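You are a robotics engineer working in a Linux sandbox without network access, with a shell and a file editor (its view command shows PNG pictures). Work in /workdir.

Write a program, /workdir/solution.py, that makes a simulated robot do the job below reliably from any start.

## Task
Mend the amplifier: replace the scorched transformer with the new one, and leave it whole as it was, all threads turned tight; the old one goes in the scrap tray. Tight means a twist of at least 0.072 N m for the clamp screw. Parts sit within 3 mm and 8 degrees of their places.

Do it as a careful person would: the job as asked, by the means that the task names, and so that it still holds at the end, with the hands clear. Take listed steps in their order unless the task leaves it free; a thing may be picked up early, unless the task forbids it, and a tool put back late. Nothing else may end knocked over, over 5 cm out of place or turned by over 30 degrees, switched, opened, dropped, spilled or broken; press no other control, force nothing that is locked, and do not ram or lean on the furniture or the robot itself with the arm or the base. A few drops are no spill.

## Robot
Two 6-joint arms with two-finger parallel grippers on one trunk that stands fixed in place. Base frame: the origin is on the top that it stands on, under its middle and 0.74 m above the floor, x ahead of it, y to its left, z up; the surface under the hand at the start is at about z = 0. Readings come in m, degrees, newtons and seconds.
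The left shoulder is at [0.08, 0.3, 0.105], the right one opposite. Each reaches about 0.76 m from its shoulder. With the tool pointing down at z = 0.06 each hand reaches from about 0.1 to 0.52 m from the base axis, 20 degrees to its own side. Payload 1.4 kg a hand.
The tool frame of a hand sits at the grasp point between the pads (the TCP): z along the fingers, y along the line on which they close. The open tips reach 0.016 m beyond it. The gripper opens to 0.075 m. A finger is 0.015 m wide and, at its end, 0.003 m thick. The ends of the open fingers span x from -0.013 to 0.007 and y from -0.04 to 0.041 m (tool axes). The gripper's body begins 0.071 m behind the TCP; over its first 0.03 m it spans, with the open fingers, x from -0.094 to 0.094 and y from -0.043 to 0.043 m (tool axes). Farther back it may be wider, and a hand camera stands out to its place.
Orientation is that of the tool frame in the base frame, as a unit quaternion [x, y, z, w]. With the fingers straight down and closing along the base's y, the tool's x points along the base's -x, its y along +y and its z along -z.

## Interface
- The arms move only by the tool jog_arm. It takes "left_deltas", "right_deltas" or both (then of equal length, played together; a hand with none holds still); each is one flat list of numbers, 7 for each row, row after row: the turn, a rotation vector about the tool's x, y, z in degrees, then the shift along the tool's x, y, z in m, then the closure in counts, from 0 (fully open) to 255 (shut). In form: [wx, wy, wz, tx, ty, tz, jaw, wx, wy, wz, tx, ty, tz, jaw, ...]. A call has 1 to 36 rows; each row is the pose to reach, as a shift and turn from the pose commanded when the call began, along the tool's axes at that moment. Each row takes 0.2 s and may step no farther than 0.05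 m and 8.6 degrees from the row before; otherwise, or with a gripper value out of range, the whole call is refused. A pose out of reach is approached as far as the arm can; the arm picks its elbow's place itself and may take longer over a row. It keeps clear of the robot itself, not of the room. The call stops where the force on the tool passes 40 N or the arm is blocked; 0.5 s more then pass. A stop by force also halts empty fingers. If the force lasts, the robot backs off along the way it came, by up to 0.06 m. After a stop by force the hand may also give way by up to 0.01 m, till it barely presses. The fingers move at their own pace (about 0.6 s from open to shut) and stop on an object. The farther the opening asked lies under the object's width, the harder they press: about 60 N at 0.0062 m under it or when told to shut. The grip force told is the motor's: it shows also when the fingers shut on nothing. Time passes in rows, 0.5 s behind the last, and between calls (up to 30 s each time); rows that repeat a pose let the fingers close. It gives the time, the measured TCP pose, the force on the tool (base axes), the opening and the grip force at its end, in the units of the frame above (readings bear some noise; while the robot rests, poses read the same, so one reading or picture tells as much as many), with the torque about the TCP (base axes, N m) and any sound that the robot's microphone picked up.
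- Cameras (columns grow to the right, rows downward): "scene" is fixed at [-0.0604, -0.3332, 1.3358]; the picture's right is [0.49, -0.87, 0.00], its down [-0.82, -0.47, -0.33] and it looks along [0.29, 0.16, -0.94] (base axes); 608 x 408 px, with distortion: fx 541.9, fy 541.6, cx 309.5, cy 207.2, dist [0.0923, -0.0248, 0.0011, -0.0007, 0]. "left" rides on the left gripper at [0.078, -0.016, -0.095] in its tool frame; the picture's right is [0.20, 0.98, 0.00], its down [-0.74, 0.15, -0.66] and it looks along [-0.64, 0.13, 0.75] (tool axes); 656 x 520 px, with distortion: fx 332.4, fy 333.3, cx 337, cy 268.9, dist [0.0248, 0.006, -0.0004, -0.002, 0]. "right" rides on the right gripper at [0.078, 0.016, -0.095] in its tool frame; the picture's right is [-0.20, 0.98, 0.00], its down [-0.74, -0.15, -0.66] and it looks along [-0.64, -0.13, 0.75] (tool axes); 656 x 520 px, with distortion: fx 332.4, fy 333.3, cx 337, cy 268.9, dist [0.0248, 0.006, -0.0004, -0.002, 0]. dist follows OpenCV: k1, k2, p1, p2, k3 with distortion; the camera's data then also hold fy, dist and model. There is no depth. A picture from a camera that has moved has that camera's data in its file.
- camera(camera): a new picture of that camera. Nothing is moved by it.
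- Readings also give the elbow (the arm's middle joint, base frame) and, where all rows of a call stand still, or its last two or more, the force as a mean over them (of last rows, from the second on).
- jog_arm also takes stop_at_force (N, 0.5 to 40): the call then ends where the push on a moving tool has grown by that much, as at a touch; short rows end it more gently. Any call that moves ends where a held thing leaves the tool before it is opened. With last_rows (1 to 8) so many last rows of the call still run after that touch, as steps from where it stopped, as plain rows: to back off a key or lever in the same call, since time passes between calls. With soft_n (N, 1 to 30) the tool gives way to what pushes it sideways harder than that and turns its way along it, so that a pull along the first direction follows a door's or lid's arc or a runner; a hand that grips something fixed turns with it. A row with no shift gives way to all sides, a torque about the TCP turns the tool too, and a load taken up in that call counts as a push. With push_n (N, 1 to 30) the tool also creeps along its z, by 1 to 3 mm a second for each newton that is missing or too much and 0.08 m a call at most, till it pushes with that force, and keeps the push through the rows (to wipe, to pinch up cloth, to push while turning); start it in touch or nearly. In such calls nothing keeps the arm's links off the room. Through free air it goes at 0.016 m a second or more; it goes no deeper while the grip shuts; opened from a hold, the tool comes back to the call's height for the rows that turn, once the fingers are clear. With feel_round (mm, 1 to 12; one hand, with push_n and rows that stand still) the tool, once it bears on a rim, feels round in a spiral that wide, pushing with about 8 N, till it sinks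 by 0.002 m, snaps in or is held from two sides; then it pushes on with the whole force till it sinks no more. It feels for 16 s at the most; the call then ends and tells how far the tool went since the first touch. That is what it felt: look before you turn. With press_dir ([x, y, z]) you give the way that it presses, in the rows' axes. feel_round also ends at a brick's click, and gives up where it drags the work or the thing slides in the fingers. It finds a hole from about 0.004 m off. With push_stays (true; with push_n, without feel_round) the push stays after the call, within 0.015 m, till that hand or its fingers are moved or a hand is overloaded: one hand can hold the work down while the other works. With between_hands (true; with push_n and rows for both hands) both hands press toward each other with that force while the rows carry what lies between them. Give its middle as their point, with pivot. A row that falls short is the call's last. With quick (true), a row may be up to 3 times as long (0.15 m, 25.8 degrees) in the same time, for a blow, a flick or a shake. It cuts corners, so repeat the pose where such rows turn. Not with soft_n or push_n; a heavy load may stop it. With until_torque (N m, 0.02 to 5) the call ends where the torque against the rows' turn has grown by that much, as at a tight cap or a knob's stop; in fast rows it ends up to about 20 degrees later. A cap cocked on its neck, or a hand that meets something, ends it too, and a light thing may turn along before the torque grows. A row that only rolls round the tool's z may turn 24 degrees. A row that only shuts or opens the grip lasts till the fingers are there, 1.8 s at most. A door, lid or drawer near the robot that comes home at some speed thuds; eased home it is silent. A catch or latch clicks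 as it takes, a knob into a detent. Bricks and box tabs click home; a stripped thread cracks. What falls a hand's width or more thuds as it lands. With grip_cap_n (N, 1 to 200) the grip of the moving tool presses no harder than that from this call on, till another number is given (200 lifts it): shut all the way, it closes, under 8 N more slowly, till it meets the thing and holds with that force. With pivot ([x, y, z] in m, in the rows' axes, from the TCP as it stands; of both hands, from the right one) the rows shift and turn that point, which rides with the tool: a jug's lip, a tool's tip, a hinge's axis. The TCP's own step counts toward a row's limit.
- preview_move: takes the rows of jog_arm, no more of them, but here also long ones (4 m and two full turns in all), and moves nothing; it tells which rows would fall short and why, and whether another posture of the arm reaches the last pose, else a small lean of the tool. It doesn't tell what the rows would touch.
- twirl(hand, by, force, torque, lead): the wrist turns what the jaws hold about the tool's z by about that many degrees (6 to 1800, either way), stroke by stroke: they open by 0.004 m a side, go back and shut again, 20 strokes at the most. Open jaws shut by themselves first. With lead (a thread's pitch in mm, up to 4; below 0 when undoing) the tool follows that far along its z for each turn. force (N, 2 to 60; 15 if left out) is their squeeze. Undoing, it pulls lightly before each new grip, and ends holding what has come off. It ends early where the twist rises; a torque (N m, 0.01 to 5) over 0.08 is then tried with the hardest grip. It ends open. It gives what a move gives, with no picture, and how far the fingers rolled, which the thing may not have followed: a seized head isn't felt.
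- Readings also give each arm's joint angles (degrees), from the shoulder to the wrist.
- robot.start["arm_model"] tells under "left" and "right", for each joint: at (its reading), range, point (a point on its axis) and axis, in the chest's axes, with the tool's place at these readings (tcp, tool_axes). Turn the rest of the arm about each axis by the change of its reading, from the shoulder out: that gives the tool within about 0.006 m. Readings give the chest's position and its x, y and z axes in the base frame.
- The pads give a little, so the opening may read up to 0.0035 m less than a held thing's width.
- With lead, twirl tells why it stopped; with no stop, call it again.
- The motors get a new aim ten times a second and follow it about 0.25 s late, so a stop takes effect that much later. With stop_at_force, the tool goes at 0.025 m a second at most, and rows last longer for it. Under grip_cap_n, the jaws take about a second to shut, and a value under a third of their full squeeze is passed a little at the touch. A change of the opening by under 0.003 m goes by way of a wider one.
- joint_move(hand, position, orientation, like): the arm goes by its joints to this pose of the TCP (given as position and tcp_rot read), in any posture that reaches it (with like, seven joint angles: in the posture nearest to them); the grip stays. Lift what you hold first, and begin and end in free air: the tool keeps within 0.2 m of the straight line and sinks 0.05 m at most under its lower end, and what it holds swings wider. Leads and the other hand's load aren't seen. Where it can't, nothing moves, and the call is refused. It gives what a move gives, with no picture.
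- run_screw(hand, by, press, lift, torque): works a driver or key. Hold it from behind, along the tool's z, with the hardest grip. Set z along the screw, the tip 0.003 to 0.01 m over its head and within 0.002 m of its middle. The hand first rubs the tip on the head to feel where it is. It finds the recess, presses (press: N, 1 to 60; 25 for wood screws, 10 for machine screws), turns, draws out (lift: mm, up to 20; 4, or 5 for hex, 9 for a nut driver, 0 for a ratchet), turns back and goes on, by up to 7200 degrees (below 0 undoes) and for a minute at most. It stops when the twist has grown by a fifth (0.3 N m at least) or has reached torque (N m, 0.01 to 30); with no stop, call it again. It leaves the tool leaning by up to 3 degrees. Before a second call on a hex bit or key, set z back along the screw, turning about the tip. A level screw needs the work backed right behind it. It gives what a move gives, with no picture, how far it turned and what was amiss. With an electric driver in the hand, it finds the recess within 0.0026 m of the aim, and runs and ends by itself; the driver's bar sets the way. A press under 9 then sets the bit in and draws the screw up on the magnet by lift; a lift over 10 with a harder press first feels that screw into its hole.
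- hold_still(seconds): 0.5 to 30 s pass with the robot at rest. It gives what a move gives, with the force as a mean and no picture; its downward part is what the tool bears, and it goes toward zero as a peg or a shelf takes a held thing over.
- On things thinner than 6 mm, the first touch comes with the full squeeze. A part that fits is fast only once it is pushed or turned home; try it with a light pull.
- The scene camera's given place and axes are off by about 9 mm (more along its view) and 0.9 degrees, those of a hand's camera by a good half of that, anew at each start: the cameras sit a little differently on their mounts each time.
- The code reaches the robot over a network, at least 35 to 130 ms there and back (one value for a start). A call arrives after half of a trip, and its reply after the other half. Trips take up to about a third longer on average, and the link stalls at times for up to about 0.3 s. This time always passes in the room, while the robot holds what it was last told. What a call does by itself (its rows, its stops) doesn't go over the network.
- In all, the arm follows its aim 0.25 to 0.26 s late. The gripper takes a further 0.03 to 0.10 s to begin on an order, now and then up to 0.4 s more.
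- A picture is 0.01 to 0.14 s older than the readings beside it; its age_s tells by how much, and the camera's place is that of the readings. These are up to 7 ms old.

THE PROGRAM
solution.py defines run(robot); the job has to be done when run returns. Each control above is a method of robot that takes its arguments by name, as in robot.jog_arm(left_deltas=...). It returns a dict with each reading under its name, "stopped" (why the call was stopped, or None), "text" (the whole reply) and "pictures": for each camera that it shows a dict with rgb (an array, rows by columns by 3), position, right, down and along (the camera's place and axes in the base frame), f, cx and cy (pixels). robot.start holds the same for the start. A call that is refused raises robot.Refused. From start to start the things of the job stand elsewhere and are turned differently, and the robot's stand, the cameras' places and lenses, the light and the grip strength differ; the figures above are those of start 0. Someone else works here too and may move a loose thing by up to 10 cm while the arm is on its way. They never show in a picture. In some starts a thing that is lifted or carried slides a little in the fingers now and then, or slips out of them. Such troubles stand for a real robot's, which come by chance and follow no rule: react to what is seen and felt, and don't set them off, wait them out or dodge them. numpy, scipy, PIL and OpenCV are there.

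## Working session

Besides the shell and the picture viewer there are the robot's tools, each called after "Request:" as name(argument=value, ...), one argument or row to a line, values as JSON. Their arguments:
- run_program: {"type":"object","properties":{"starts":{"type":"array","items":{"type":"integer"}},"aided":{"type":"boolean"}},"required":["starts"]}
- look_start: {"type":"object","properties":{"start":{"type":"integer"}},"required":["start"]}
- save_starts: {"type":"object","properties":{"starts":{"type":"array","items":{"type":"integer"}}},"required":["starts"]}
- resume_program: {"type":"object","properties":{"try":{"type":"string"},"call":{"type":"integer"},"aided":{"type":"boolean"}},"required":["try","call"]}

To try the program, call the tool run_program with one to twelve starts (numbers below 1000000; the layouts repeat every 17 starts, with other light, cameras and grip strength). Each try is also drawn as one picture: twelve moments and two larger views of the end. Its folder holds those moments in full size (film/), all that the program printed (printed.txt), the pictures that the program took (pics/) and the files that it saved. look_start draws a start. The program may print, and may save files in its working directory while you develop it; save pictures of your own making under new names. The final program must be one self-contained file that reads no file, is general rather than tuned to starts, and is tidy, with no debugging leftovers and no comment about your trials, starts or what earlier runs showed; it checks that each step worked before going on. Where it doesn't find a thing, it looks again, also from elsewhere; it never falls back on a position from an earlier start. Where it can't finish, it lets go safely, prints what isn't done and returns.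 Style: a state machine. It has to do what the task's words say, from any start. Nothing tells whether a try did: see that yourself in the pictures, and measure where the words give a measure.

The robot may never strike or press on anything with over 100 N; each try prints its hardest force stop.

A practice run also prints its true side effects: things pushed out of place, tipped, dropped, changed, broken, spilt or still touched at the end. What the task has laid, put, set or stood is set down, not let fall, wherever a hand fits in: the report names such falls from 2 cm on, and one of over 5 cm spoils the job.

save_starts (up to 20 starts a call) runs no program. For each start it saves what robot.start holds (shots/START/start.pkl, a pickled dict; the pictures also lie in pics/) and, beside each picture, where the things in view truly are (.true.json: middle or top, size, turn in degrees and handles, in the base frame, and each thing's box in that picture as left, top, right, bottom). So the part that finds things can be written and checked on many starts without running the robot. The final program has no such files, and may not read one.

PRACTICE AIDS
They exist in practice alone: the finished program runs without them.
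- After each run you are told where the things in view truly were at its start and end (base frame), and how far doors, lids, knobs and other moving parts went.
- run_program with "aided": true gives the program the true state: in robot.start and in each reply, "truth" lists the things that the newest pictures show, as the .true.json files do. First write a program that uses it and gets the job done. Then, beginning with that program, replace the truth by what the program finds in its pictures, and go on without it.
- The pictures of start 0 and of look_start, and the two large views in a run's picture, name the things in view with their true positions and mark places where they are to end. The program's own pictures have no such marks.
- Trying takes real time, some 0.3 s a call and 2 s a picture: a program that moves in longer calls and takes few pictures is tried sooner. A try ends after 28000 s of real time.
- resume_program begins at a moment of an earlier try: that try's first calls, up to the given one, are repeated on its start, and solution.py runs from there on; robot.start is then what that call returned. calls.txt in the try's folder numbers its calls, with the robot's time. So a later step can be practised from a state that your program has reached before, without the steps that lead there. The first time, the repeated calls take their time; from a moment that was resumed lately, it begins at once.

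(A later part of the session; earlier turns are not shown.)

```bash
cd /workdir && cat job.py
```

```text
# --------------------------------------------------------------------------- the job

CLEAR_HEIGHT = 0.085
HOP_HEIGHT = 0.064
GENTLE = 15
PARKED_DISC = level([-0.062, -0.042, DISC_ON_DECK])
HEAD_WIDTH = 7.6 * MM
HEAD_OPENING = 18 * MM
LEAD = 0.8 * MM
THREAD = 5 * 360 * DEG
TIGHT = 0.072
MOST_VISITS = 7

# Where to look from: the hand's distance and bearing from the shoulder, and how far it is turned aside.
LOOKOUTS = [(distance, bearing * DEG, turn * DEG) for turn in (0, 70, -70)
            for distance, bearing in ((0.21, 15), (0.35, 56), (0.26, -25), (0.21, 55), (0.33, 15), (0.35, -20))]


class State(Enum):
    SURVEY = "find the parts"
    LOOSEN = "undo the clamp screw"
    LIFT_DISC = "lift the clamp disc off"
    PARK_DISC = "lay the clamp disc aside"
    LIFT_OLD = "lift the scorched transformer out"
    SCRAP_OLD = "lay the scorched transformer in the scrap tray"
    LIFT_NEW = "pick up the new transformer"
    SEAT_NEW = "plug the new transformer in"
    RETAKE_DISC = "pick the clamp disc up again"
    SEAT_DISC = "put the clamp disc back"
    TIGHTEN = "turn the clamp screw tight"
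    DONE = "done"


class Job:
    """The state machine. Each state is a method that checks its own result and names the next state.

    A state that runs into trouble is entered anew, after a search for whatever went missing.
    """

    def __init__(self, robot):
        self.robot, self.arm = robot, Arm(robot, "right")
        self.amplifier, self.tray, self.disc = Amplifier(), Tray(), Disc()
        self.old, self.new = Transformer("scorched transformer", True), Transformer("new transformer", False)
        self.part, self.in_hand, self.taken_from, self.failed_grasps = None, None, None, []
        self.tip = TIP
        self.screwed_in = THREAD

    def run(self, state=State.SURVEY):
        visits = dict.fromkeys(State, 0)
        while state is not State.DONE and visits[state] < MOST_VISITS:
            visits[state] += 1
            try:
                self.recover()
                state = getattr(self, state.name.lower())()
            except (Trouble, self.robot.Refused) as trouble:
                print(f"While trying to {state.value}: {trouble}.")
        self.withdraw()
        left = list(State)[list(State).index(state):-1]
        print("Not done: " + "; ".join(step.value for step in left) + "." if left else "The amplifier is mended.")

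    def recover(self):
        if self.part and not self.held:
            self.part.place, self.part.lost, self.part = self.arm.pose @ self.in_hand, True, None
        for thing in (self.amplifier, self.tray, self.new, self.old, self.disc):
            if thing.lost and thing.place:
                self.find(thing)

    # ---- states

    def survey(self):
        self.clear_left_hand()
        if not self.arm.find_mount(Picture(self.robot.start["pictures"]["right"])):
            self.arm.swing(self.lookout(*LOOKOUTS[0]))
            if not self.arm.find_mount(self.arm.take_picture()):
                raise Trouble("the fingers don't show in the hand's camera")
        self.find(self.amplifier, self.tray, self.new)
        for height, turn in ((0.13, -30), (0.12, 35), (0.10, 0)):
            self.disc.place, self.old.place = self.disc_seat(), self.ring_seat()
            self.arm.swing(self.over_post(height, turn * DEG))
            self.see(self.amplifier)
        self.see(self.disc)
        self.touch_disc()
        return State.LOOSEN

    def loosen(self):
        """The first strokes need a hard grip; the rest, and one to spare, are made with a light one."""
        self.come_over_screw()
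        self.screwed_in = min(self.screwed_in, THREAD)
        for stroke in range(round(self.screwed_in / np.pi) + 1):
            self.stroke(180 * DEG, 52 if stroke < 2 else 20)
        self.screwed_in = 0
        self.arm.move(self.arm.pose.raised(0.02))
        return State.LIFT_DISC

    def lift_disc(self):
        if self.held is not self.disc:
            if self.screwed_in and self.disc.sits_at(self.disc_seat()):
                return State.LOOSEN
            self.take(self.disc, self.amplifier.place @ PARKED_DISC)
            self.screwed_in = 360 * DEG
            self.arm.move(self.arm.pose.raised(14 * MM), pace=3 * MM, stop_at_force=GENTLE)
            self.look()
            if np.linalg.norm(self.disc.place.p - self.disc_seat().p) < 6 * MM:
                self.arm.move(self.hand_for(self.disc_seat()))
                self.let_go()
                raise Trouble("the screw still holds the disc")
        self.screwed_in = 0
        return State.SEAT_DISC if self.new.sits_at(self.ring_seat()) else State.PARK_DISC

    def park_disc(self):
        if self.held is not self.disc:
            return State.LIFT_DISC
        self.set_down(lambda: self.amplifier.place @ PARKED_DISC)
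        return State.LIFT_OLD

    def lift_old(self):
        if self.held is not self.old:
            self.find(self.tray)
            if self.in_tray(self.old.place):
                return State.LIFT_NEW
            self.take(self.old, lean=21)
        self.arm.move(self.arm.pose.raised(0.035), pace=5 * MM)
        return State.SCRAP_OLD

    def scrap_old(self):
        if self.held is not self.old:
            return State.LIFT_OLD
        spot = self.choose_tray_spot()
        self.set_down(lambda: self.tray.place @ spot, self.tray)
        return State.LIFT_NEW if self.in_tray(self.old.place) else State.LIFT_OLD

    def lift_new(self):
        if self.held is not self.new:
            self.find(self.new)
            if self.new.sits_at(self.ring_seat()):
                return State.RETAKE_DISC
            if self.choose_grasp(self.new, self.ring_seat()) is None:
                self.turn_round(self.new)
            self.take(self.new, self.ring_seat())
        self.arm.move(self.arm.pose.raised(0.035), pace=5 * MM)
        return State.SEAT_NEW

    def seat_new(self):
        if self.held is not self.new:
            return State.LIFT_NEW
        self.insert(self.ring_seat, rims=(24 * MM, 8 * MM))
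        return State.RETAKE_DISC

    def retake_disc(self):
        if self.held is not self.disc:
            if self.disc.sits_at(self.disc_seat()):
                return State.TIGHTEN
            self.take(self.disc, self.disc_seat())
        self.arm.move(self.arm.pose.raised(0.02), pace=5 * MM)
        return State.SEAT_DISC

    def seat_disc(self):
        if self.held is not self.disc:
            return State.RETAKE_DISC
        self.insert(self.disc_seat, rims=(6 * MM,))
        return State.TIGHTEN

    def tighten(self):
        """Turn until the twist stops two strokes running and a short plain one then ends on the twist asked for."""
        self.come_over_screw()
        resisted = 0
        while resisted < 3 and self.screwed_in < 2 * THREAD:
            angle, options = (-180, {"until_torque": 1.5 * TIGHT}) if resisted < 2 else (-50, {})
            resisted = resisted + 1 if self.stroke(angle * DEG, 52, **options) else 0
        if not THREAD < self.screwed_in < 2 * THREAD:
            print("The screw's thread has not caught right.")
            return State.LOOSEN
        self.arm.move(self.arm.pose.raised(0.02))
        self.see(self.amplifier, self.disc)
        if not self.disc.sits_at(self.disc_seat()):
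            raise Trouble("the disc doesn't sit right")
        return State.DONE

    # ---- places

    def ring_seat(self):
        return self.amplifier.place.raised(DECK)

    def disc_seat(self):
        return self.amplifier.place.raised(DISC_TOP)

    def over_post(self, height, turn=0.0):
        post = self.amplifier.place.p
        return hand_down(post + height * UP, self.arm.kinematics.bearing(post) + turn)

    def lookout(self, distance, bearing, turn=0.0):
        shoulder = self.arm.kinematics.points[0] * [1, 1, 0]
        return hand_down(shoulder + rot(bearing * UP) @ [distance, 0, 0.15], bearing + turn)

    def in_tray(self, place):
        points = (self.tray.place.inv @ place)(self.old.hull)
        return (np.abs(points[:, :2]) < TRAY[1, :2] * MM).all() and points[:, 2].min() < TRAY_FLOOR + 12 * MM

    # ---- looking

    @property
    def held(self):
        return self.part if self.arm.held_width else None

    @property
    def lying(self):
        return [part for part in (self.disc, self.old, self.new) if part.place and part is not self.held]

    def look(self, *wanted):
        """Take a picture and bring the beliefs up to date. Gives those wanted things that it doesn't show."""
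        picture = self.arm.take_picture()
        if self.held:
            fit = self.held.track(picture, self.arm.pose @ self.in_hand, self.held.widen)
            self.in_hand = self.arm.pose.inv @ fit.pose if fit else self.in_hand
            picture.hide((self.arm.mount.inv @ self.in_hand)(self.held.hull))
        self.arm.hide_fingers(picture)
        for thing in dict.fromkeys([self.amplifier, *wanted]):
            covers = [] if thing in self.lying else [part.place(part.hull) for part in self.lying if not part.lost]
            view = picture.without(covers)
            fit = thing.place and thing.track(view, thing.place, thing.refit if thing in wanted else None)
            if thing in wanted:
                fit = fit or thing.search(view)
                thing.lost = fit is None
            if fit and thing is self.amplifier:
                self.arm.learn(picture, fit)
                thing.place, picture.camera = self.arm.gauge, self.arm.pose @ self.arm.mount
            elif fit:
                thing.believe(fit.pose, picture.camera.p)
        if self.held:
            self.held.place = self.arm.pose @ self.in_hand
        return [thing for thing in wanted if thing.lost]

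    def see(self, *things):
        """Look at things that should be in view and should not have moved."""
        before = [thing.place for thing in things]
        for thing in self.look(*things):
            raise Trouble(f"the {thing.name} is not to be seen")
        for thing, place in zip(things, before):
            if np.linalg.norm(thing.place.p - place.p) > 0.025:
                raise Trouble(f"the {thing.name} has moved")

    def find(self, *things):
        """Look for things from over their believed places, and then from all over the bench."""
        lookouts = []
        for place in [thing.place for thing in things if thing.place]:
            distance = np.linalg.norm((place.p - self.arm.kinematics.points[0])[:2])
            lookouts.append((np.clip(distance - 0.05, 0.18, 0.4), self.arm.kinematics.bearing(place.p)))
        for lookout in lookouts + LOOKOUTS:
            self.travel(self.lookout(*lookout))
            things = self.look(*things)
            if not things:
                return
        raise Trouble(f"the {things[0].name} is nowhere to be seen")

    # ---- planning

    def comfort(self, hand, part):
        """1 where the hand has ample room at this pose: in its joints, from the amplifier and from other parts."""
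        fingers = np.array(finger_corners(part.opening))
        edges = np.linspace(fingers[:, 1:], fingers[:, :-1], 6).reshape(-1, 3)
        points = hand(np.vstack([edges, CAMERA_BODY]))
        gap = min(self.amplifier.gap(points), *(other.gap(points) for other in self.lying if other is not part))
        return min(1, gap / (5 * MM), self.arm.room(hand) / (10 * DEG), self.arm.room(hand.raised(0.035)) / (5 * DEG))

    def choose_grasp(self, part, goal=None, lean=0):
        """The grasp that best suits both the part's place and its goal; None if none will do.

        Off the amplifier, the hand had better not jut out beyond the part, where something may stand upright.
        Nor should it come again in a way that has just failed.
        """
        choices = []
        for grasp, awkwardness in part.grasps(lean):
            comfort = min(self.comfort(place @ grasp, part) for place in (part.place, goal or part.place))
            awkwardness += 0.3 * sum(np.cos(heading_of(grasp) - heading_of(failed)) ** 2 for failed in self.failed_grasps)
            if part.place.p[2] < DECK - 4 * MM:
                jut = (((part.place @ grasp)(HAND_BODY) - part.place.p) @ [1, 0, -0.5]).max()
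                awkwardness += 12 * max(jut - 0.05, 0)
            if comfort > 0.2:
                choices.append((comfort - awkwardness, grasp))
        return max(choices, key=lambda choice: choice[0])[1] if choices else None

    def choose_tray_spot(self):
        """How the held transformer is to touch down, in the tray's frame: tilted only if the reach asks it."""
        tips = self.in_hand.inv(np.vstack([finger[1:5] for finger in finger_corners(FULL_OPENING)]))
        bearing = self.arm.kinematics.bearing(self.tray.place.p) - self.tray.place.yaw
        choices = []
        for tilt in np.arange(0, 13, 3) * DEG:
            for turn in np.arange(-45, 46, 15) * DEG:
                turned = rot((bearing + turn) * UP) @ rot([0, -tilt, 0]) @ rot(-heading_of(self.in_hand.inv) * UP)
                points = np.vstack([self.old.hull, tips]) @ turned.T
                for x, y in np.mgrid[-36:37:12, -60:61:12].reshape(2, -1).T * MM:
                    margin = (TRAY[1, :2] * MM - np.abs(points[:, :2] + [x, y])).min()
                    if margin > 10 * MM:
                        spot = Pose([x, y, TRAY_FLOOR - points[:, 2].min()], turned)
                        comfort = self.comfort(self.tray.place @ spot @ self.in_hand.inv, self.old)
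                        if comfort > 0.3:
                            choices.append((comfort + 30 * min(margin, 0.025) - tilt - 0.1 * abs(turn), spot))
            if max([worth for worth, _ in choices], default=0) > 1.2:
                break
        if not choices:
            raise Trouble("the tray is out of reach")
        return max(choices, key=lambda choice: choice[0])[1]

    # ---- moving

    def hand_for(self, place):
        """The hand's pose that has the held part at this place, tipped about its foot if the reach asks it."""
        foot = self.in_hand(self.part.hull[:, 2].min() * UP)
        return self.arm.within_reach(place @ self.in_hand.inv, foot)

    def travel(self, goal):
        """Go, high enough to clear everything, to over this pose. Near the post, the disc need only hop."""
        here = self.arm.pose
        lowest = (here @ self.in_hand)(self.held.hull)[:, 2].min() if self.held else here.p[2] - TIP
        hop = self.held is self.disc and np.linalg.norm((here.p - self.amplifier.place.p)[:2]) < 0.09
        rise = (HOP_HEIGHT if hop else CLEAR_HEIGHT) - lowest
        if rise > 3 * MM:
            self.arm.move(self.arm.within_reach(here.raised(rise)), pace=0.005 if hop else 0.02)
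        self.arm.swing(goal.raised(max(0, here.p[2] + rise - goal.p[2])))

    def settle(self, goal, tolerance, *watched):
        """Bring the hand to a pose that is worked out anew from each picture, more leniently with each try."""
        for leniency in (1, 1.2, 1.5, 1.8, 2.1, 2.5):
            self.arm.move(goal(), pace=8 * MM, rests=1, stop_at_force=GENTLE)
            self.see(*watched)
            miss = goal().minus(self.arm.pose) / leniency
            if (np.abs(miss[:3]) < tolerance).all() and np.linalg.norm(miss[3:]) < 2.5 * DEG:
                return
        raise Trouble("the hand doesn't get where it should")

    def take(self, part, goal=None, lean=0):
        grasp = self.choose_grasp(part, goal, lean)
        if grasp is None:
            part.lost = True
            raise Trouble(f"there is no way to take the {part.name}")
        self.travel(part.place @ grasp)
        self.arm.open(part.opening)
        self.see(part)
        if self.comfort(part.place @ grasp, part) <= 0:
            raise Trouble(f"the {part.name} has moved")
        self.failed_grasps.append(grasp)
        self.settle(lambda: part.place.raised(part.depth + 10 * MM) @ grasp, 3 * MM, part)
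        self.settle(lambda: part.place @ grasp, part.grasp_slack, part)
        self.part, self.in_hand, self.taken_from = part, self.arm.pose.inv @ part.place, part.place
        if not self.arm.shut(part.squeeze, part.width):
            self.let_go()
            raise Trouble(f"the fingers missed the {part.name}")
        self.failed_grasps.clear()
        self.look()

    def let_go(self):
        part, self.part = self.part, None
        self.arm.open(min(FULL_OPENING, part.width + 12 * MM))
        self.arm.move(self.arm.within_reach(self.arm.pose.raised(part.depth + 15 * MM)), pace=0.01)

    def set_down(self, place, *watched):
        part = self.held
        self.travel(self.hand_for(place()))
        self.see(*watched)
        self.settle(lambda: self.hand_for(place().raised(0.033 if watched else 0.02)), 4 * MM, *watched)
        self.settle(lambda: self.hand_for(place().raised(-1.5 * MM)), (3 * MM, 3 * MM, 6 * MM))
        self.let_go()
        self.see(part)

    def turn_round(self, part):
        """Set a transformer down again, turned so that one grasp suits both it and its seat."""
        for turn in (60, -60, 100, -100):
            turned = level(part.place.p, part.place.yaw + turn * DEG)
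            if self.choose_grasp(part, turned):
                self.take(part, turned)
                self.set_down(lambda: turned)
                return

    def insert(self, seat, rims):
        """Lower the held part past the rims that it could catch on, at these heights, and press it home."""
        part = self.held
        self.travel(self.hand_for(seat()))
        self.see(self.amplifier)
        if not all(self.pass_rim(seat, rim) for rim in rims):
            self.arm.move(self.hand_for(seat().raised(rims[0] + 8 * MM)), pace=5 * MM)
            if self.comfort(seat() @ self.in_hand.inv, part) < 0.3:
                self.set_down(lambda: self.taken_from)
            raise Trouble(f"the {part.name} doesn't go in")
        self.arm.move(self.hand_for(seat().raised(-2 * MM)), pace=2 * MM, rests=2, stop_at_force=GENTLE)
        self.let_go()
        self.see(self.amplifier, part)
        if not part.sits_at(seat()):
            raise Trouble(f"the {part.name} doesn't sit right")

    def pass_rim(self, seat, rim):
        """Line the part up and lower it lightly: at first straight, then circling. Tells whether it got past."""
        for radius in (0, 3 * MM, 3 * MM):
            self.settle(lambda: self.hand_for(seat().raised(rim + 3.5 * MM)), (0.7 * MM, 0.7 * MM, 2 * MM),
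                        self.amplifier)
            way = helix(radius, rim + 0.5 * MM, rim - 4.5 * MM)[::1 if radius else 3]
            self.arm.follow([self.hand_for(seat() @ Pose(point)) for point in way], stop_at_force=GENTLE)
            self.see(self.amplifier)
            if self.held.place.p[2] < seat().p[2] + rim - 2.3 * MM:
                return True
        return False

    def clear_left_hand(self):
        """Draw the idle hand back and aside, away from the tray."""
        turn = Rotation.from_quat(self.robot.start["left_tcp_rot"]).as_matrix()
        shift = turn.T @ [-0.06, 0.12, 0.02]
        self.robot.jog_arm(left_deltas=[float(v) for k in range(1, 7) for v in (0, 0, 0, *shift * k / 6, 0)])

    def withdraw(self):
        """Put back whatever is still held, and take the hand away."""
        try:
            if self.held:
                self.set_down(lambda: self.taken_from)
        except (Trouble, self.robot.Refused):
            if self.held:
                self.let_go()
        self.arm.open(min(FULL_OPENING, self.arm.opening + 10 * MM))
        self.travel(self.lookout(0.25, 0))

    # ---- the screw

    def at_screw(self, gap, turn=0.0):
        """The hand's pose with its tips this far over the disc."""
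        return self.over_post(DISC_TOP + self.tip + gap, turn)

    def touch_disc(self):
        """Rest the tips on the disc, to learn how far they reach."""
        self.arm.open(0.03)
        self.settle(lambda: self.at_screw(8 * MM), 1 * MM, self.amplifier)
        self.arm.move(self.at_screw(-4 * MM), pace=2 * MM, rests=2, stop_at_force=GENTLE)
        self.see(self.amplifier)
        reach = self.arm.pose.p[2] - DISC_TOP
        self.arm.move(self.at_screw(10 * MM))
        if abs(reach - TIP) > 3 * MM:
            raise Trouble("the disc is not at the height at which it was seen")
        self.tip = reach

    def come_over_screw(self):
        if np.linalg.norm(self.at_screw(0).minus(self.arm.pose)[:2]) > 0.01:
            self.travel(self.at_screw(0))
            self.see(self.amplifier)
        self.arm.open(HEAD_OPENING)
        self.settle(lambda: self.at_screw(12 * MM), 2 * MM, self.amplifier)

    def roll(self):
        """How far the hand is turned from its middle position over the screw."""
        return wrap(heading_of(self.arm.pose) - heading_of(self.at_screw(0)))

    def stroke(self, angle, squeeze, **options):
        """Take the screw's head and turn it by this angle about the vertical. Tells whether it resisted."""
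        gap, start = 0.8 * MM, -angle / 2
        height = max(3 * MM, self.arm.pose.p[2] - self.at_screw(0).p[2])
        self.arm.follow([self.at_screw(height, turn) for turn in np.linspace(self.roll(), start, 10)], quick=True)
        self.see(self.amplifier)
        self.settle(lambda: self.at_screw(gap, start), (1.5 * MM, 1.5 * MM, 0.6 * MM), self.amplifier)
        if not self.arm.shut(squeeze, HEAD_WIDTH):
            self.arm.open(HEAD_OPENING)
            raise Trouble("the fingers missed the screw's head")
        turns = np.linspace(0, angle, round(abs(angle) / (7.5 * DEG)) + 1)[1:]
        stopped = self.arm.follow([self.at_screw(gap + LEAD * turn / (2 * np.pi), start + turn) for turn in turns],
                                  **options)
        self.screwed_in -= self.roll() - start
        resisted = (stopped if options else self.arm.twist > TIGHT) and self.arm.opening > HEAD_WIDTH - 2 * MM
        self.arm.open(HEAD_OPENING)
        return resisted


def run(robot):
    Job(robot).run()
```

```bash
cd /workdir && cat devlib.py && cat explib.py && cat ev sec mk && cat dv.py
```

```text
import pickle, os, json, time, sys, traceback
np.set_printoptions(precision=1, suppress=True, linewidth=220)
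LOGF = open('log.txt', 'w')
def log(*a): print(*a, file=LOGF, flush=True)
SC = np.array([1e3]*3+[57.296]*3)
def P6(p): return None if p is None else np.r_[p.p*1e3, p.tilt/DEG, p.yaw/DEG]
class Spy:
    def __init__(self, robot, calls=0):
        self.r, self.calls, self.start, self.Refused, self.truth = robot, calls, robot.start, robot.Refused, None
    def __getattr__(self, name):
        def f(**kw):
            self.calls += 1
            try: r = getattr(self.r, name)(**kw)
            except self.Refused as e:
                log(self.calls, 'REFUSED', e); raise
            self.truth = r.get('truth', self.truth); self.last = r
            if name != 'camera':
                d = kw.get('right_deltas', [0]*7); o = {k: v for k, v in kw.items() if 'deltas' not in k and k != 'press_dir'}
                log(f"  {self.calls} t{r['time_s']:.0f} rows {len(d)//7} {o or ''} F", np.array(r.get('right_mean force', r['right_ft_force'])), 'Tz', r['right_torque'][2], 'w', round(r['right_width']*1e3,1), r['right_gripper_force'], (r['stopped'] or '')[:70], *[l for l in r['text'].split('\n') if any(w in l.lower() for w in ('sound', 'click', 'thud', 'crack', 'heard'))])
            return r
        return f
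def pack(v):
    if isinstance(v, Pose): return ('P', v.p, v.R)
    if isinstance(v, Thing): return ('T', v.name)
    return ('V', v)
NAMES = ('amplifier', 'tray', 'disc', 'old', 'new')
def dump(job, name):
    d = dict(calls=job.robot.calls, arm={k: pack(getattr(job.arm, k)) for k in ('state','doubt','jaw','held_width','q','play','mount')},
             job={k: pack(v) for k, v in job.__dict__.items() if k not in NAMES + ('robot', 'arm')}, places={k: pack(getattr(job, k).place) for k in NAMES},
             start={k: v for k, v in job.robot.start.items()})
    pickle.dump(d, open(name, 'wb'))
def undump(robot, path):
    d = pickle.load(open(path, 'rb')); spy = Spy(robot, d['calls']); spy.start = d['start']; job = Job(spy)
    un = lambda v: Pose(v[1], v[2]) if v[0] == 'P' else [getattr(job, k) for k in NAMES if getattr(job, k).name == v[1]][0] if v[0] == 'T' else v[1]
    for k, v in d['arm'].items(): setattr(job.arm, k, un(v))
    for k, v in d['job'].items(): setattr(job, k, un(v))
    if hasattr(job, 'strokes_in'): job.screwed_in = min(job.strokes_in, 10) * np.pi
    for k, v in d['places'].items(): getattr(job, k).place = un(v)
    job.arm.note(spy.hold_still(seconds=.5)); return job
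def wrapm(cls, name, after):
    inner = getattr(cls, name)
    def f(self, *a, **k):
        r = inner(self, *a, **k); after(self, r, *a); return r
    setattr(cls, name, f)
def wrap_state(st):
    inner = getattr(Job, st.name.lower())
    def f(self):
        log('==', st.name, 'call', self.robot.calls, time.strftime('%H:%M:%S')); dump(self, f'job_{self.robot.calls}.pkl')
        if STOP_AT == st.name: return State.DONE
        try: return inner(self)
        except Trouble as e:
            log('!! TROUBLE', e, [f'{x.name}:{x.lineno}' for x in traceback.extract_tb(e.__traceback__)][1:]); raise
    setattr(Job, st.name.lower(), f)
STOP_AT = None
for st in list(State)[:-1]: wrap_state(st)
NOTES, PICS = [], []
wrapm(Arm, 'take_picture', lambda s, r: PICS.append(r))
wrapm(Thing, 'track', lambda s, r, p, g, *a: NOTES.append(f"{s.name[:3]} {r.hits}/{r.shown} {r.pose.minus(g)*SC}" if r else s.name[:3]+' -'))
wrapm(Thing, 'search', lambda s, r, p: NOTES.append(f"SEARCH {s.name[:3]} " + (f"{r.hits}/{r.shown} {P6(r.pose)}" if r else '-')))
wrapm(Arm, 'find_mount', lambda s, r, p: log('mount', r, s.mount.p*1e3))
wrapm(Job, 'choose_grasp', lambda s, r, *a: log('grasp', r and (round(np.degrees(np.arctan2(-r.R[0,1], r.R[1,1]))), round(180-r.tilt/DEG))))
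wrapm(Job, 'choose_tray_spot', lambda s, r: log('spot', P6(r), round(s.comfort(s.tray.place@r@s.in_hand.inv, s.old),2)))
wrapm(Job, 'touch_disc', lambda s, r: log('TIP', round(s.tip*1e3,2), 'offsets', s.arm.state[:6]/DEG))
wrapm(Job, 'stroke', lambda s, r, w, q: log('STROKE', round(w/DEG), r, round(s.screwed_in/DEG), [(t['name'][6:], t['centre'][2], t['yaw']) for t in (s.robot.truth or []) if 'clamp' in t['name']]))
def after_look(s, r, *wanted):
    p = PICS.pop(); A = s.amplifier.place or Pose()
    text = f" L{s.robot.calls} tip {(A.inv@s.arm.pose)([0,0,s.tip])*1e3} " + ' | '.join(NOTES); NOTES.clear()
    if s.held:
        text += f" HELD in {s.in_hand.p*1e3} at {P6(A.inv@s.held.place)}"
    for th in ([s.held] if s.held else []) + [w for w in wanted if isinstance(w, Part)]:
        for t in s.robot.truth or []:
            if t['name'] == th.name: text += f" TRUE {np.array(t['centre'])*1e3} {t['tilt']} {t['yaw']}"
    log(text)
    pickle.dump(dict(focus=p.focus, centre=p.centre, dist=p.dist, hidden=cv2.imencode('.png', p.hidden)[1], cam=(p.camera.p,p.camera.R), hand=(s.arm.pose.p,s.arm.pose.R), chassis=(A.p,A.R), opening=s.arm.opening,
        places={k: pack(getattr(s, k).place) for k in NAMES}, held=s.held and s.held.name, truth=s.robot.truth, call=s.robot.calls), open(f'k{s.robot.calls:03d}.pkl','wb'))
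def with_camera(self, c): self.camera = c; return self
Picture.with_camera = with_camera
wrapm(Job, 'look', after_look)
def run(robot):
    Job(Spy(robot)).run()
import glob
def dropper(job, part, heights, stop):
    global MOST_VISITS, STOP_AT
    MOST_VISITS, STOP_AT = 12, stop
    inner = Job.travel; heights = list(heights)
    def travel(self, goal):
        if self.held is part and heights:
            h = heights.pop(0) * MM
            self.arm.move(self.arm.within_reach(self.arm.pose.raised(self.taken_from.p[2] + h - (self.arm.pose @ self.in_hand).p[2])))
            self.arm.open(FULL_OPENING); log('DROP', h)
            raise Trouble('dropped')
        inner(self, goal)
    Job.travel = travel
def resume(robot, run, state):
    call = [l.split()[3] for l in open(f'/workdir/runs/{run}/log.txt') if l.startswith('== ' + state)][0]
    return undump(robot, f'/workdir/runs/{run}/job_{call}.pkl')
def hop_dropper(job, shares, stop):
    global MOST_VISITS, STOP_AT
    MOST_VISITS, STOP_AT = 14, stop
    inner = Job.travel; shares = list(shares)
    def travel(self, goal):
        if self.held is self.disc and shares:
            f = shares.pop(0); A = self.amplifier.place
            inner(self, self.hand_for(A @ level([-.062 * f, -.042 * f, .05], (A.inv @ self.disc.place).yaw)))
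            self.arm.open(FULL_OPENING); self.robot.camera(camera='right')
            T = {t['name']: t for t in self.robot.truth}; c = T.get('amplifier chassis')
            C = level([*c['centre'][:2], 0], c['yaw'] * DEG) @ level([-.035, -.008, 0])
            log('DROP', f, *[(k[6:], C.inv(T[k]['centre']) * 1e3, T[k]['tilt']) for k in ('clamp disc', 'clamp screw') if k in T])
            raise Trouble('dropped')
        inner(self, goal)
    Job.travel = travel
#!/bin/sh
# events of a run
grep -E "^==|TROUBLE|^DROP|^grasp|SEARCH|^spot|REFUSED|thud" runs/$1/log.txt | sed -E 's/^ L([0-9]+) tip [^]]*\]/L\1/; s/  +/ /g; s/\[ /[/g; s/ call ([0-9]+) .*/ \1/; s/amp [0-9]+\/[0-9]+ \[[^]]*\] \|//' | awk '/^==/{printf "%s ", $0; next} {print}' | cut -c1-${2:-240}
#!/bin/sh
# usage: sec run_dir FROM_STATE TO_STATE
awk -v a="== $2" -v b="== $3" 'index($0,a)==1{p=1} index($0,b)==1&&p{exit} p' runs/$1/log.txt | sed "s/{'stop_at_force': 15}/s15/; s/  */ /g; s/\[ /[/g; s/ \]/]/g; s/-0\. /0 /g; s/ 0\. / 0 /g" | cut -c1-${4:-260}
cat core.py shapes.py things.py arm.py job.py devlib.py exp.py > solution.py
import pickle, glob, os, sys
exec(open('/workdir/core.py').read()); exec(open('/workdir/shapes.py').read()); exec(open('/workdir/things.py').read())
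from mont import montage
np.set_printoptions(precision=2, suppress=True, linewidth=200)
SC = np.array([1e3]*3+[57.296]*3)
def kload(f):
    d=pickle.load(open(f,'rb')); p=Picture.__new__(Picture)
    p.rgb=d['rgb'] if 'rgb' in d else cv2.imread(f[:-4]+'.png')[::-1,::-1,::-1].copy()
    p.smooth=cv2.GaussianBlur(p.rgb.astype(np.float32),(0,0),.8); p.size=np.array(p.rgb.shape[1::-1])
    p.focus,p.centre,p.dist,p.hidden=d['focus'],d['centre'],d['dist'],d['hidden']; p.camera=Pose(*d['cam']); p.hand=Pose(*d['hand']); p.chassis=Pose(*d['chassis']); p.opening=d['opening']; p.name=os.path.basename(f)[:-4]
    return p
def draw(pic,items,s=2.,box=None):
    im=(255*(pic.rgb[:,:,::-1]/255.)**.75).astype(np.uint8)
    im=cv2.resize(im,None,fx=s,fy=s,interpolation=cv2.INTER_CUBIC)
    cs,_=cv2.findContours(pic.hidden,cv2.RETR_LIST,1); cv2.drawContours(im,[(c*s).astype(int) for c in cs],-1,(0,255,255),1)
    for shp,pose in items:
        pose=pic.camera.inv@pose
        rows=shp(pose.inv.p).rows; hit,n,ok,seen=find_edges(pic,rows,pose,3)
        uv=pic.project(pose(rows[:,:3])); ok&=np.linalg.norm(hit-uv,axis=1)<1.2
        for p,o,z in zip(uv,ok,seen):
            if z: cv2.circle(im,tuple(int(round(v*16)) for v in (p+.5)*s-.5),20,(255,0,255) if o else (255,255,0),-1,cv2.LINE_AA,4)
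    im=im[::-1,::-1]
    if box: im=im[int(box[1]*s):int(box[3]*s),int(box[0]*s):int(box[2]*s)]
    return im.copy()
def dims_ba(pics,poses,make,G,free,free_pose=True,it=6,reach=(5,4,3,3,3,3),prior=3.):
    G=dict(G); poses=list(poses)
    for k in range(it):
        sh=make(G)
        if free_pose: poses=[Fit([(p,p.camera)],sh,q,spread(.02,20*DEG),(reach[k],3)).pose for p,q in zip(pics,poses)]
        A=np.eye(len(free))/prior**2; b=np.zeros(len(free)); tot=[]
        for p,q in zip(pics,poses):
            rel=p.camera.inv@q; eye=rel.inv.p; rows=sh(eye).rows
            hit,n,ok,seen=find_edges(p,rows,rel,reach[k])
            if ok.sum()<8: continue
            m,Jp=Fit._misses([(p,p.camera.inv,rows[ok,:3],hit[ok],n[ok])],q); w=1/(1+(m/1.)**2)**2
            Jd=[]
            for f in free:
                r2=make({**G,f:G[f]+1e-5})(eye).rows
                Jd.append((Fit._misses([(p,p.camera.inv,r2[ok,:3],hit[ok],n[ok])],q)[0]-m)*1e5 if len(r2)==len(rows) else 0*m)
            Jd=np.array(Jd).T
            if free_pose:
                P=Jp@np.linalg.solve(Jp.T@(Jp*w[:,None])+np.eye(6),(Jp*w[:,None]).T); Jd=Jd-P@Jd; m=m-P@m
            A+=Jd.T@(Jd*w[:,None]); b+=Jd.T@(w*m); tot+=list(m)
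        d=-np.linalg.solve(A,b)
        for f,v in zip(free,d): G[f]+=v
        print(k,len(tot),'med',np.median(np.abs(tot)).round(3))
    print({f:(round(G[f],2),round(s,2)) for f,s in zip(free,np.sqrt(np.diag(np.linalg.inv(A))))})
    return G,poses
import json
def truth(n):
    T={}
    for c in ('scene','right','left'):
        d=json.load(open(f'/workdir/shots/{n}/pics/000_{c}.true.json'))
        for t in (d if isinstance(d,list) else d['things']): T.setdefault(t['name'],t)
    return T
def layout(n):
    T={}
    for k in range(n%17,51,17):
        for a,b in truth(k).items(): T.setdefault(a,b)
    return T
def true_poses(n):
    T=layout(n); c=T['amplifier chassis']; C=level([*c['centre'][:2],0],c['yaw']*DEG)@level([-.035,-.008,0])
    t=T.get('new transformer'); N=level(np.array(t['centre'])-.015*UP,t['yaw']*DEG)@level([-.0095,0,0]) if t else None
    t=T['scrap tray']; return C,N,level([*t['centre'][:2],0],t['yaw']*DEG),T
def rload(run, call):
    d=pickle.load(open(f'/workdir/runs/{run}/k{call:03d}.pkl','rb')); cs=calls(run); f=sorted(glob.glob(f'/workdir/runs/{run}/pics/*_right.png'))[-len(cs):][cs.index(call)][:-4]
    p=Picture.__new__(Picture); p.rgb=cv2.imread(f+'.png')[:,:,::-1].copy(); p.json=json.load(open(f+'.json'))
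    p.smooth=cv2.GaussianBlur(p.rgb.astype(np.float32),(0,0),.8); p.size=np.array(p.rgb.shape[1::-1])
    p.focus,p.centre,p.dist,p.hidden=d['focus'],d['centre'],d['dist'],cv2.imdecode(d['hidden'],0); p.camera=Pose(*d['cam']); p.hand=Pose(*d['hand']); p.chassis=Pose(*d['chassis']); p.opening=d['opening']; p.name=f'{run}:{call}'
    p.places={k:Pose(v[1],v[2]) if v[0]=='P' else None for k,v in d['places'].items()}; p.held=d['held']; p.truth={t['name']:t for t in d['truth'] or []}
    return p
def calls(run): return sorted(int(os.path.basename(f)[1:-4]) for f in glob.glob(f'/workdir/runs/{run}/k*.pkl'))
TH=dict(amplifier=Amplifier(),tray=Tray(),disc=Disc(),old=Transformer('o',True),new=Transformer('n',False))
def show(run, cs, names=('amplifier','tray','disc','old','new'), cols=3, s=.7, box=None):
    ims=[]
    for c in cs:
        p=rload(run,c); ims.append(draw(p,[(TH[k].outline,p.places[k]) for k in names if p.places[k] is not None],s if s>1 else 1.,box))
    montage(ims,cols,'/workdir/view/a.png',min(s,1),[str(c) for c in cs])
```

```bash
cd /workdir && echo > exp.py && sh mk && mkdir -p bak/v036 && cp core.py shapes.py things.py arm.py job.py bak/v036/ && python -c "import solution" && df -h . | tail -1 && du -sh runs && nproc
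```

```text
/dev/vda        252G  6.5G   75G   8% /
4.1G	runs
2
```

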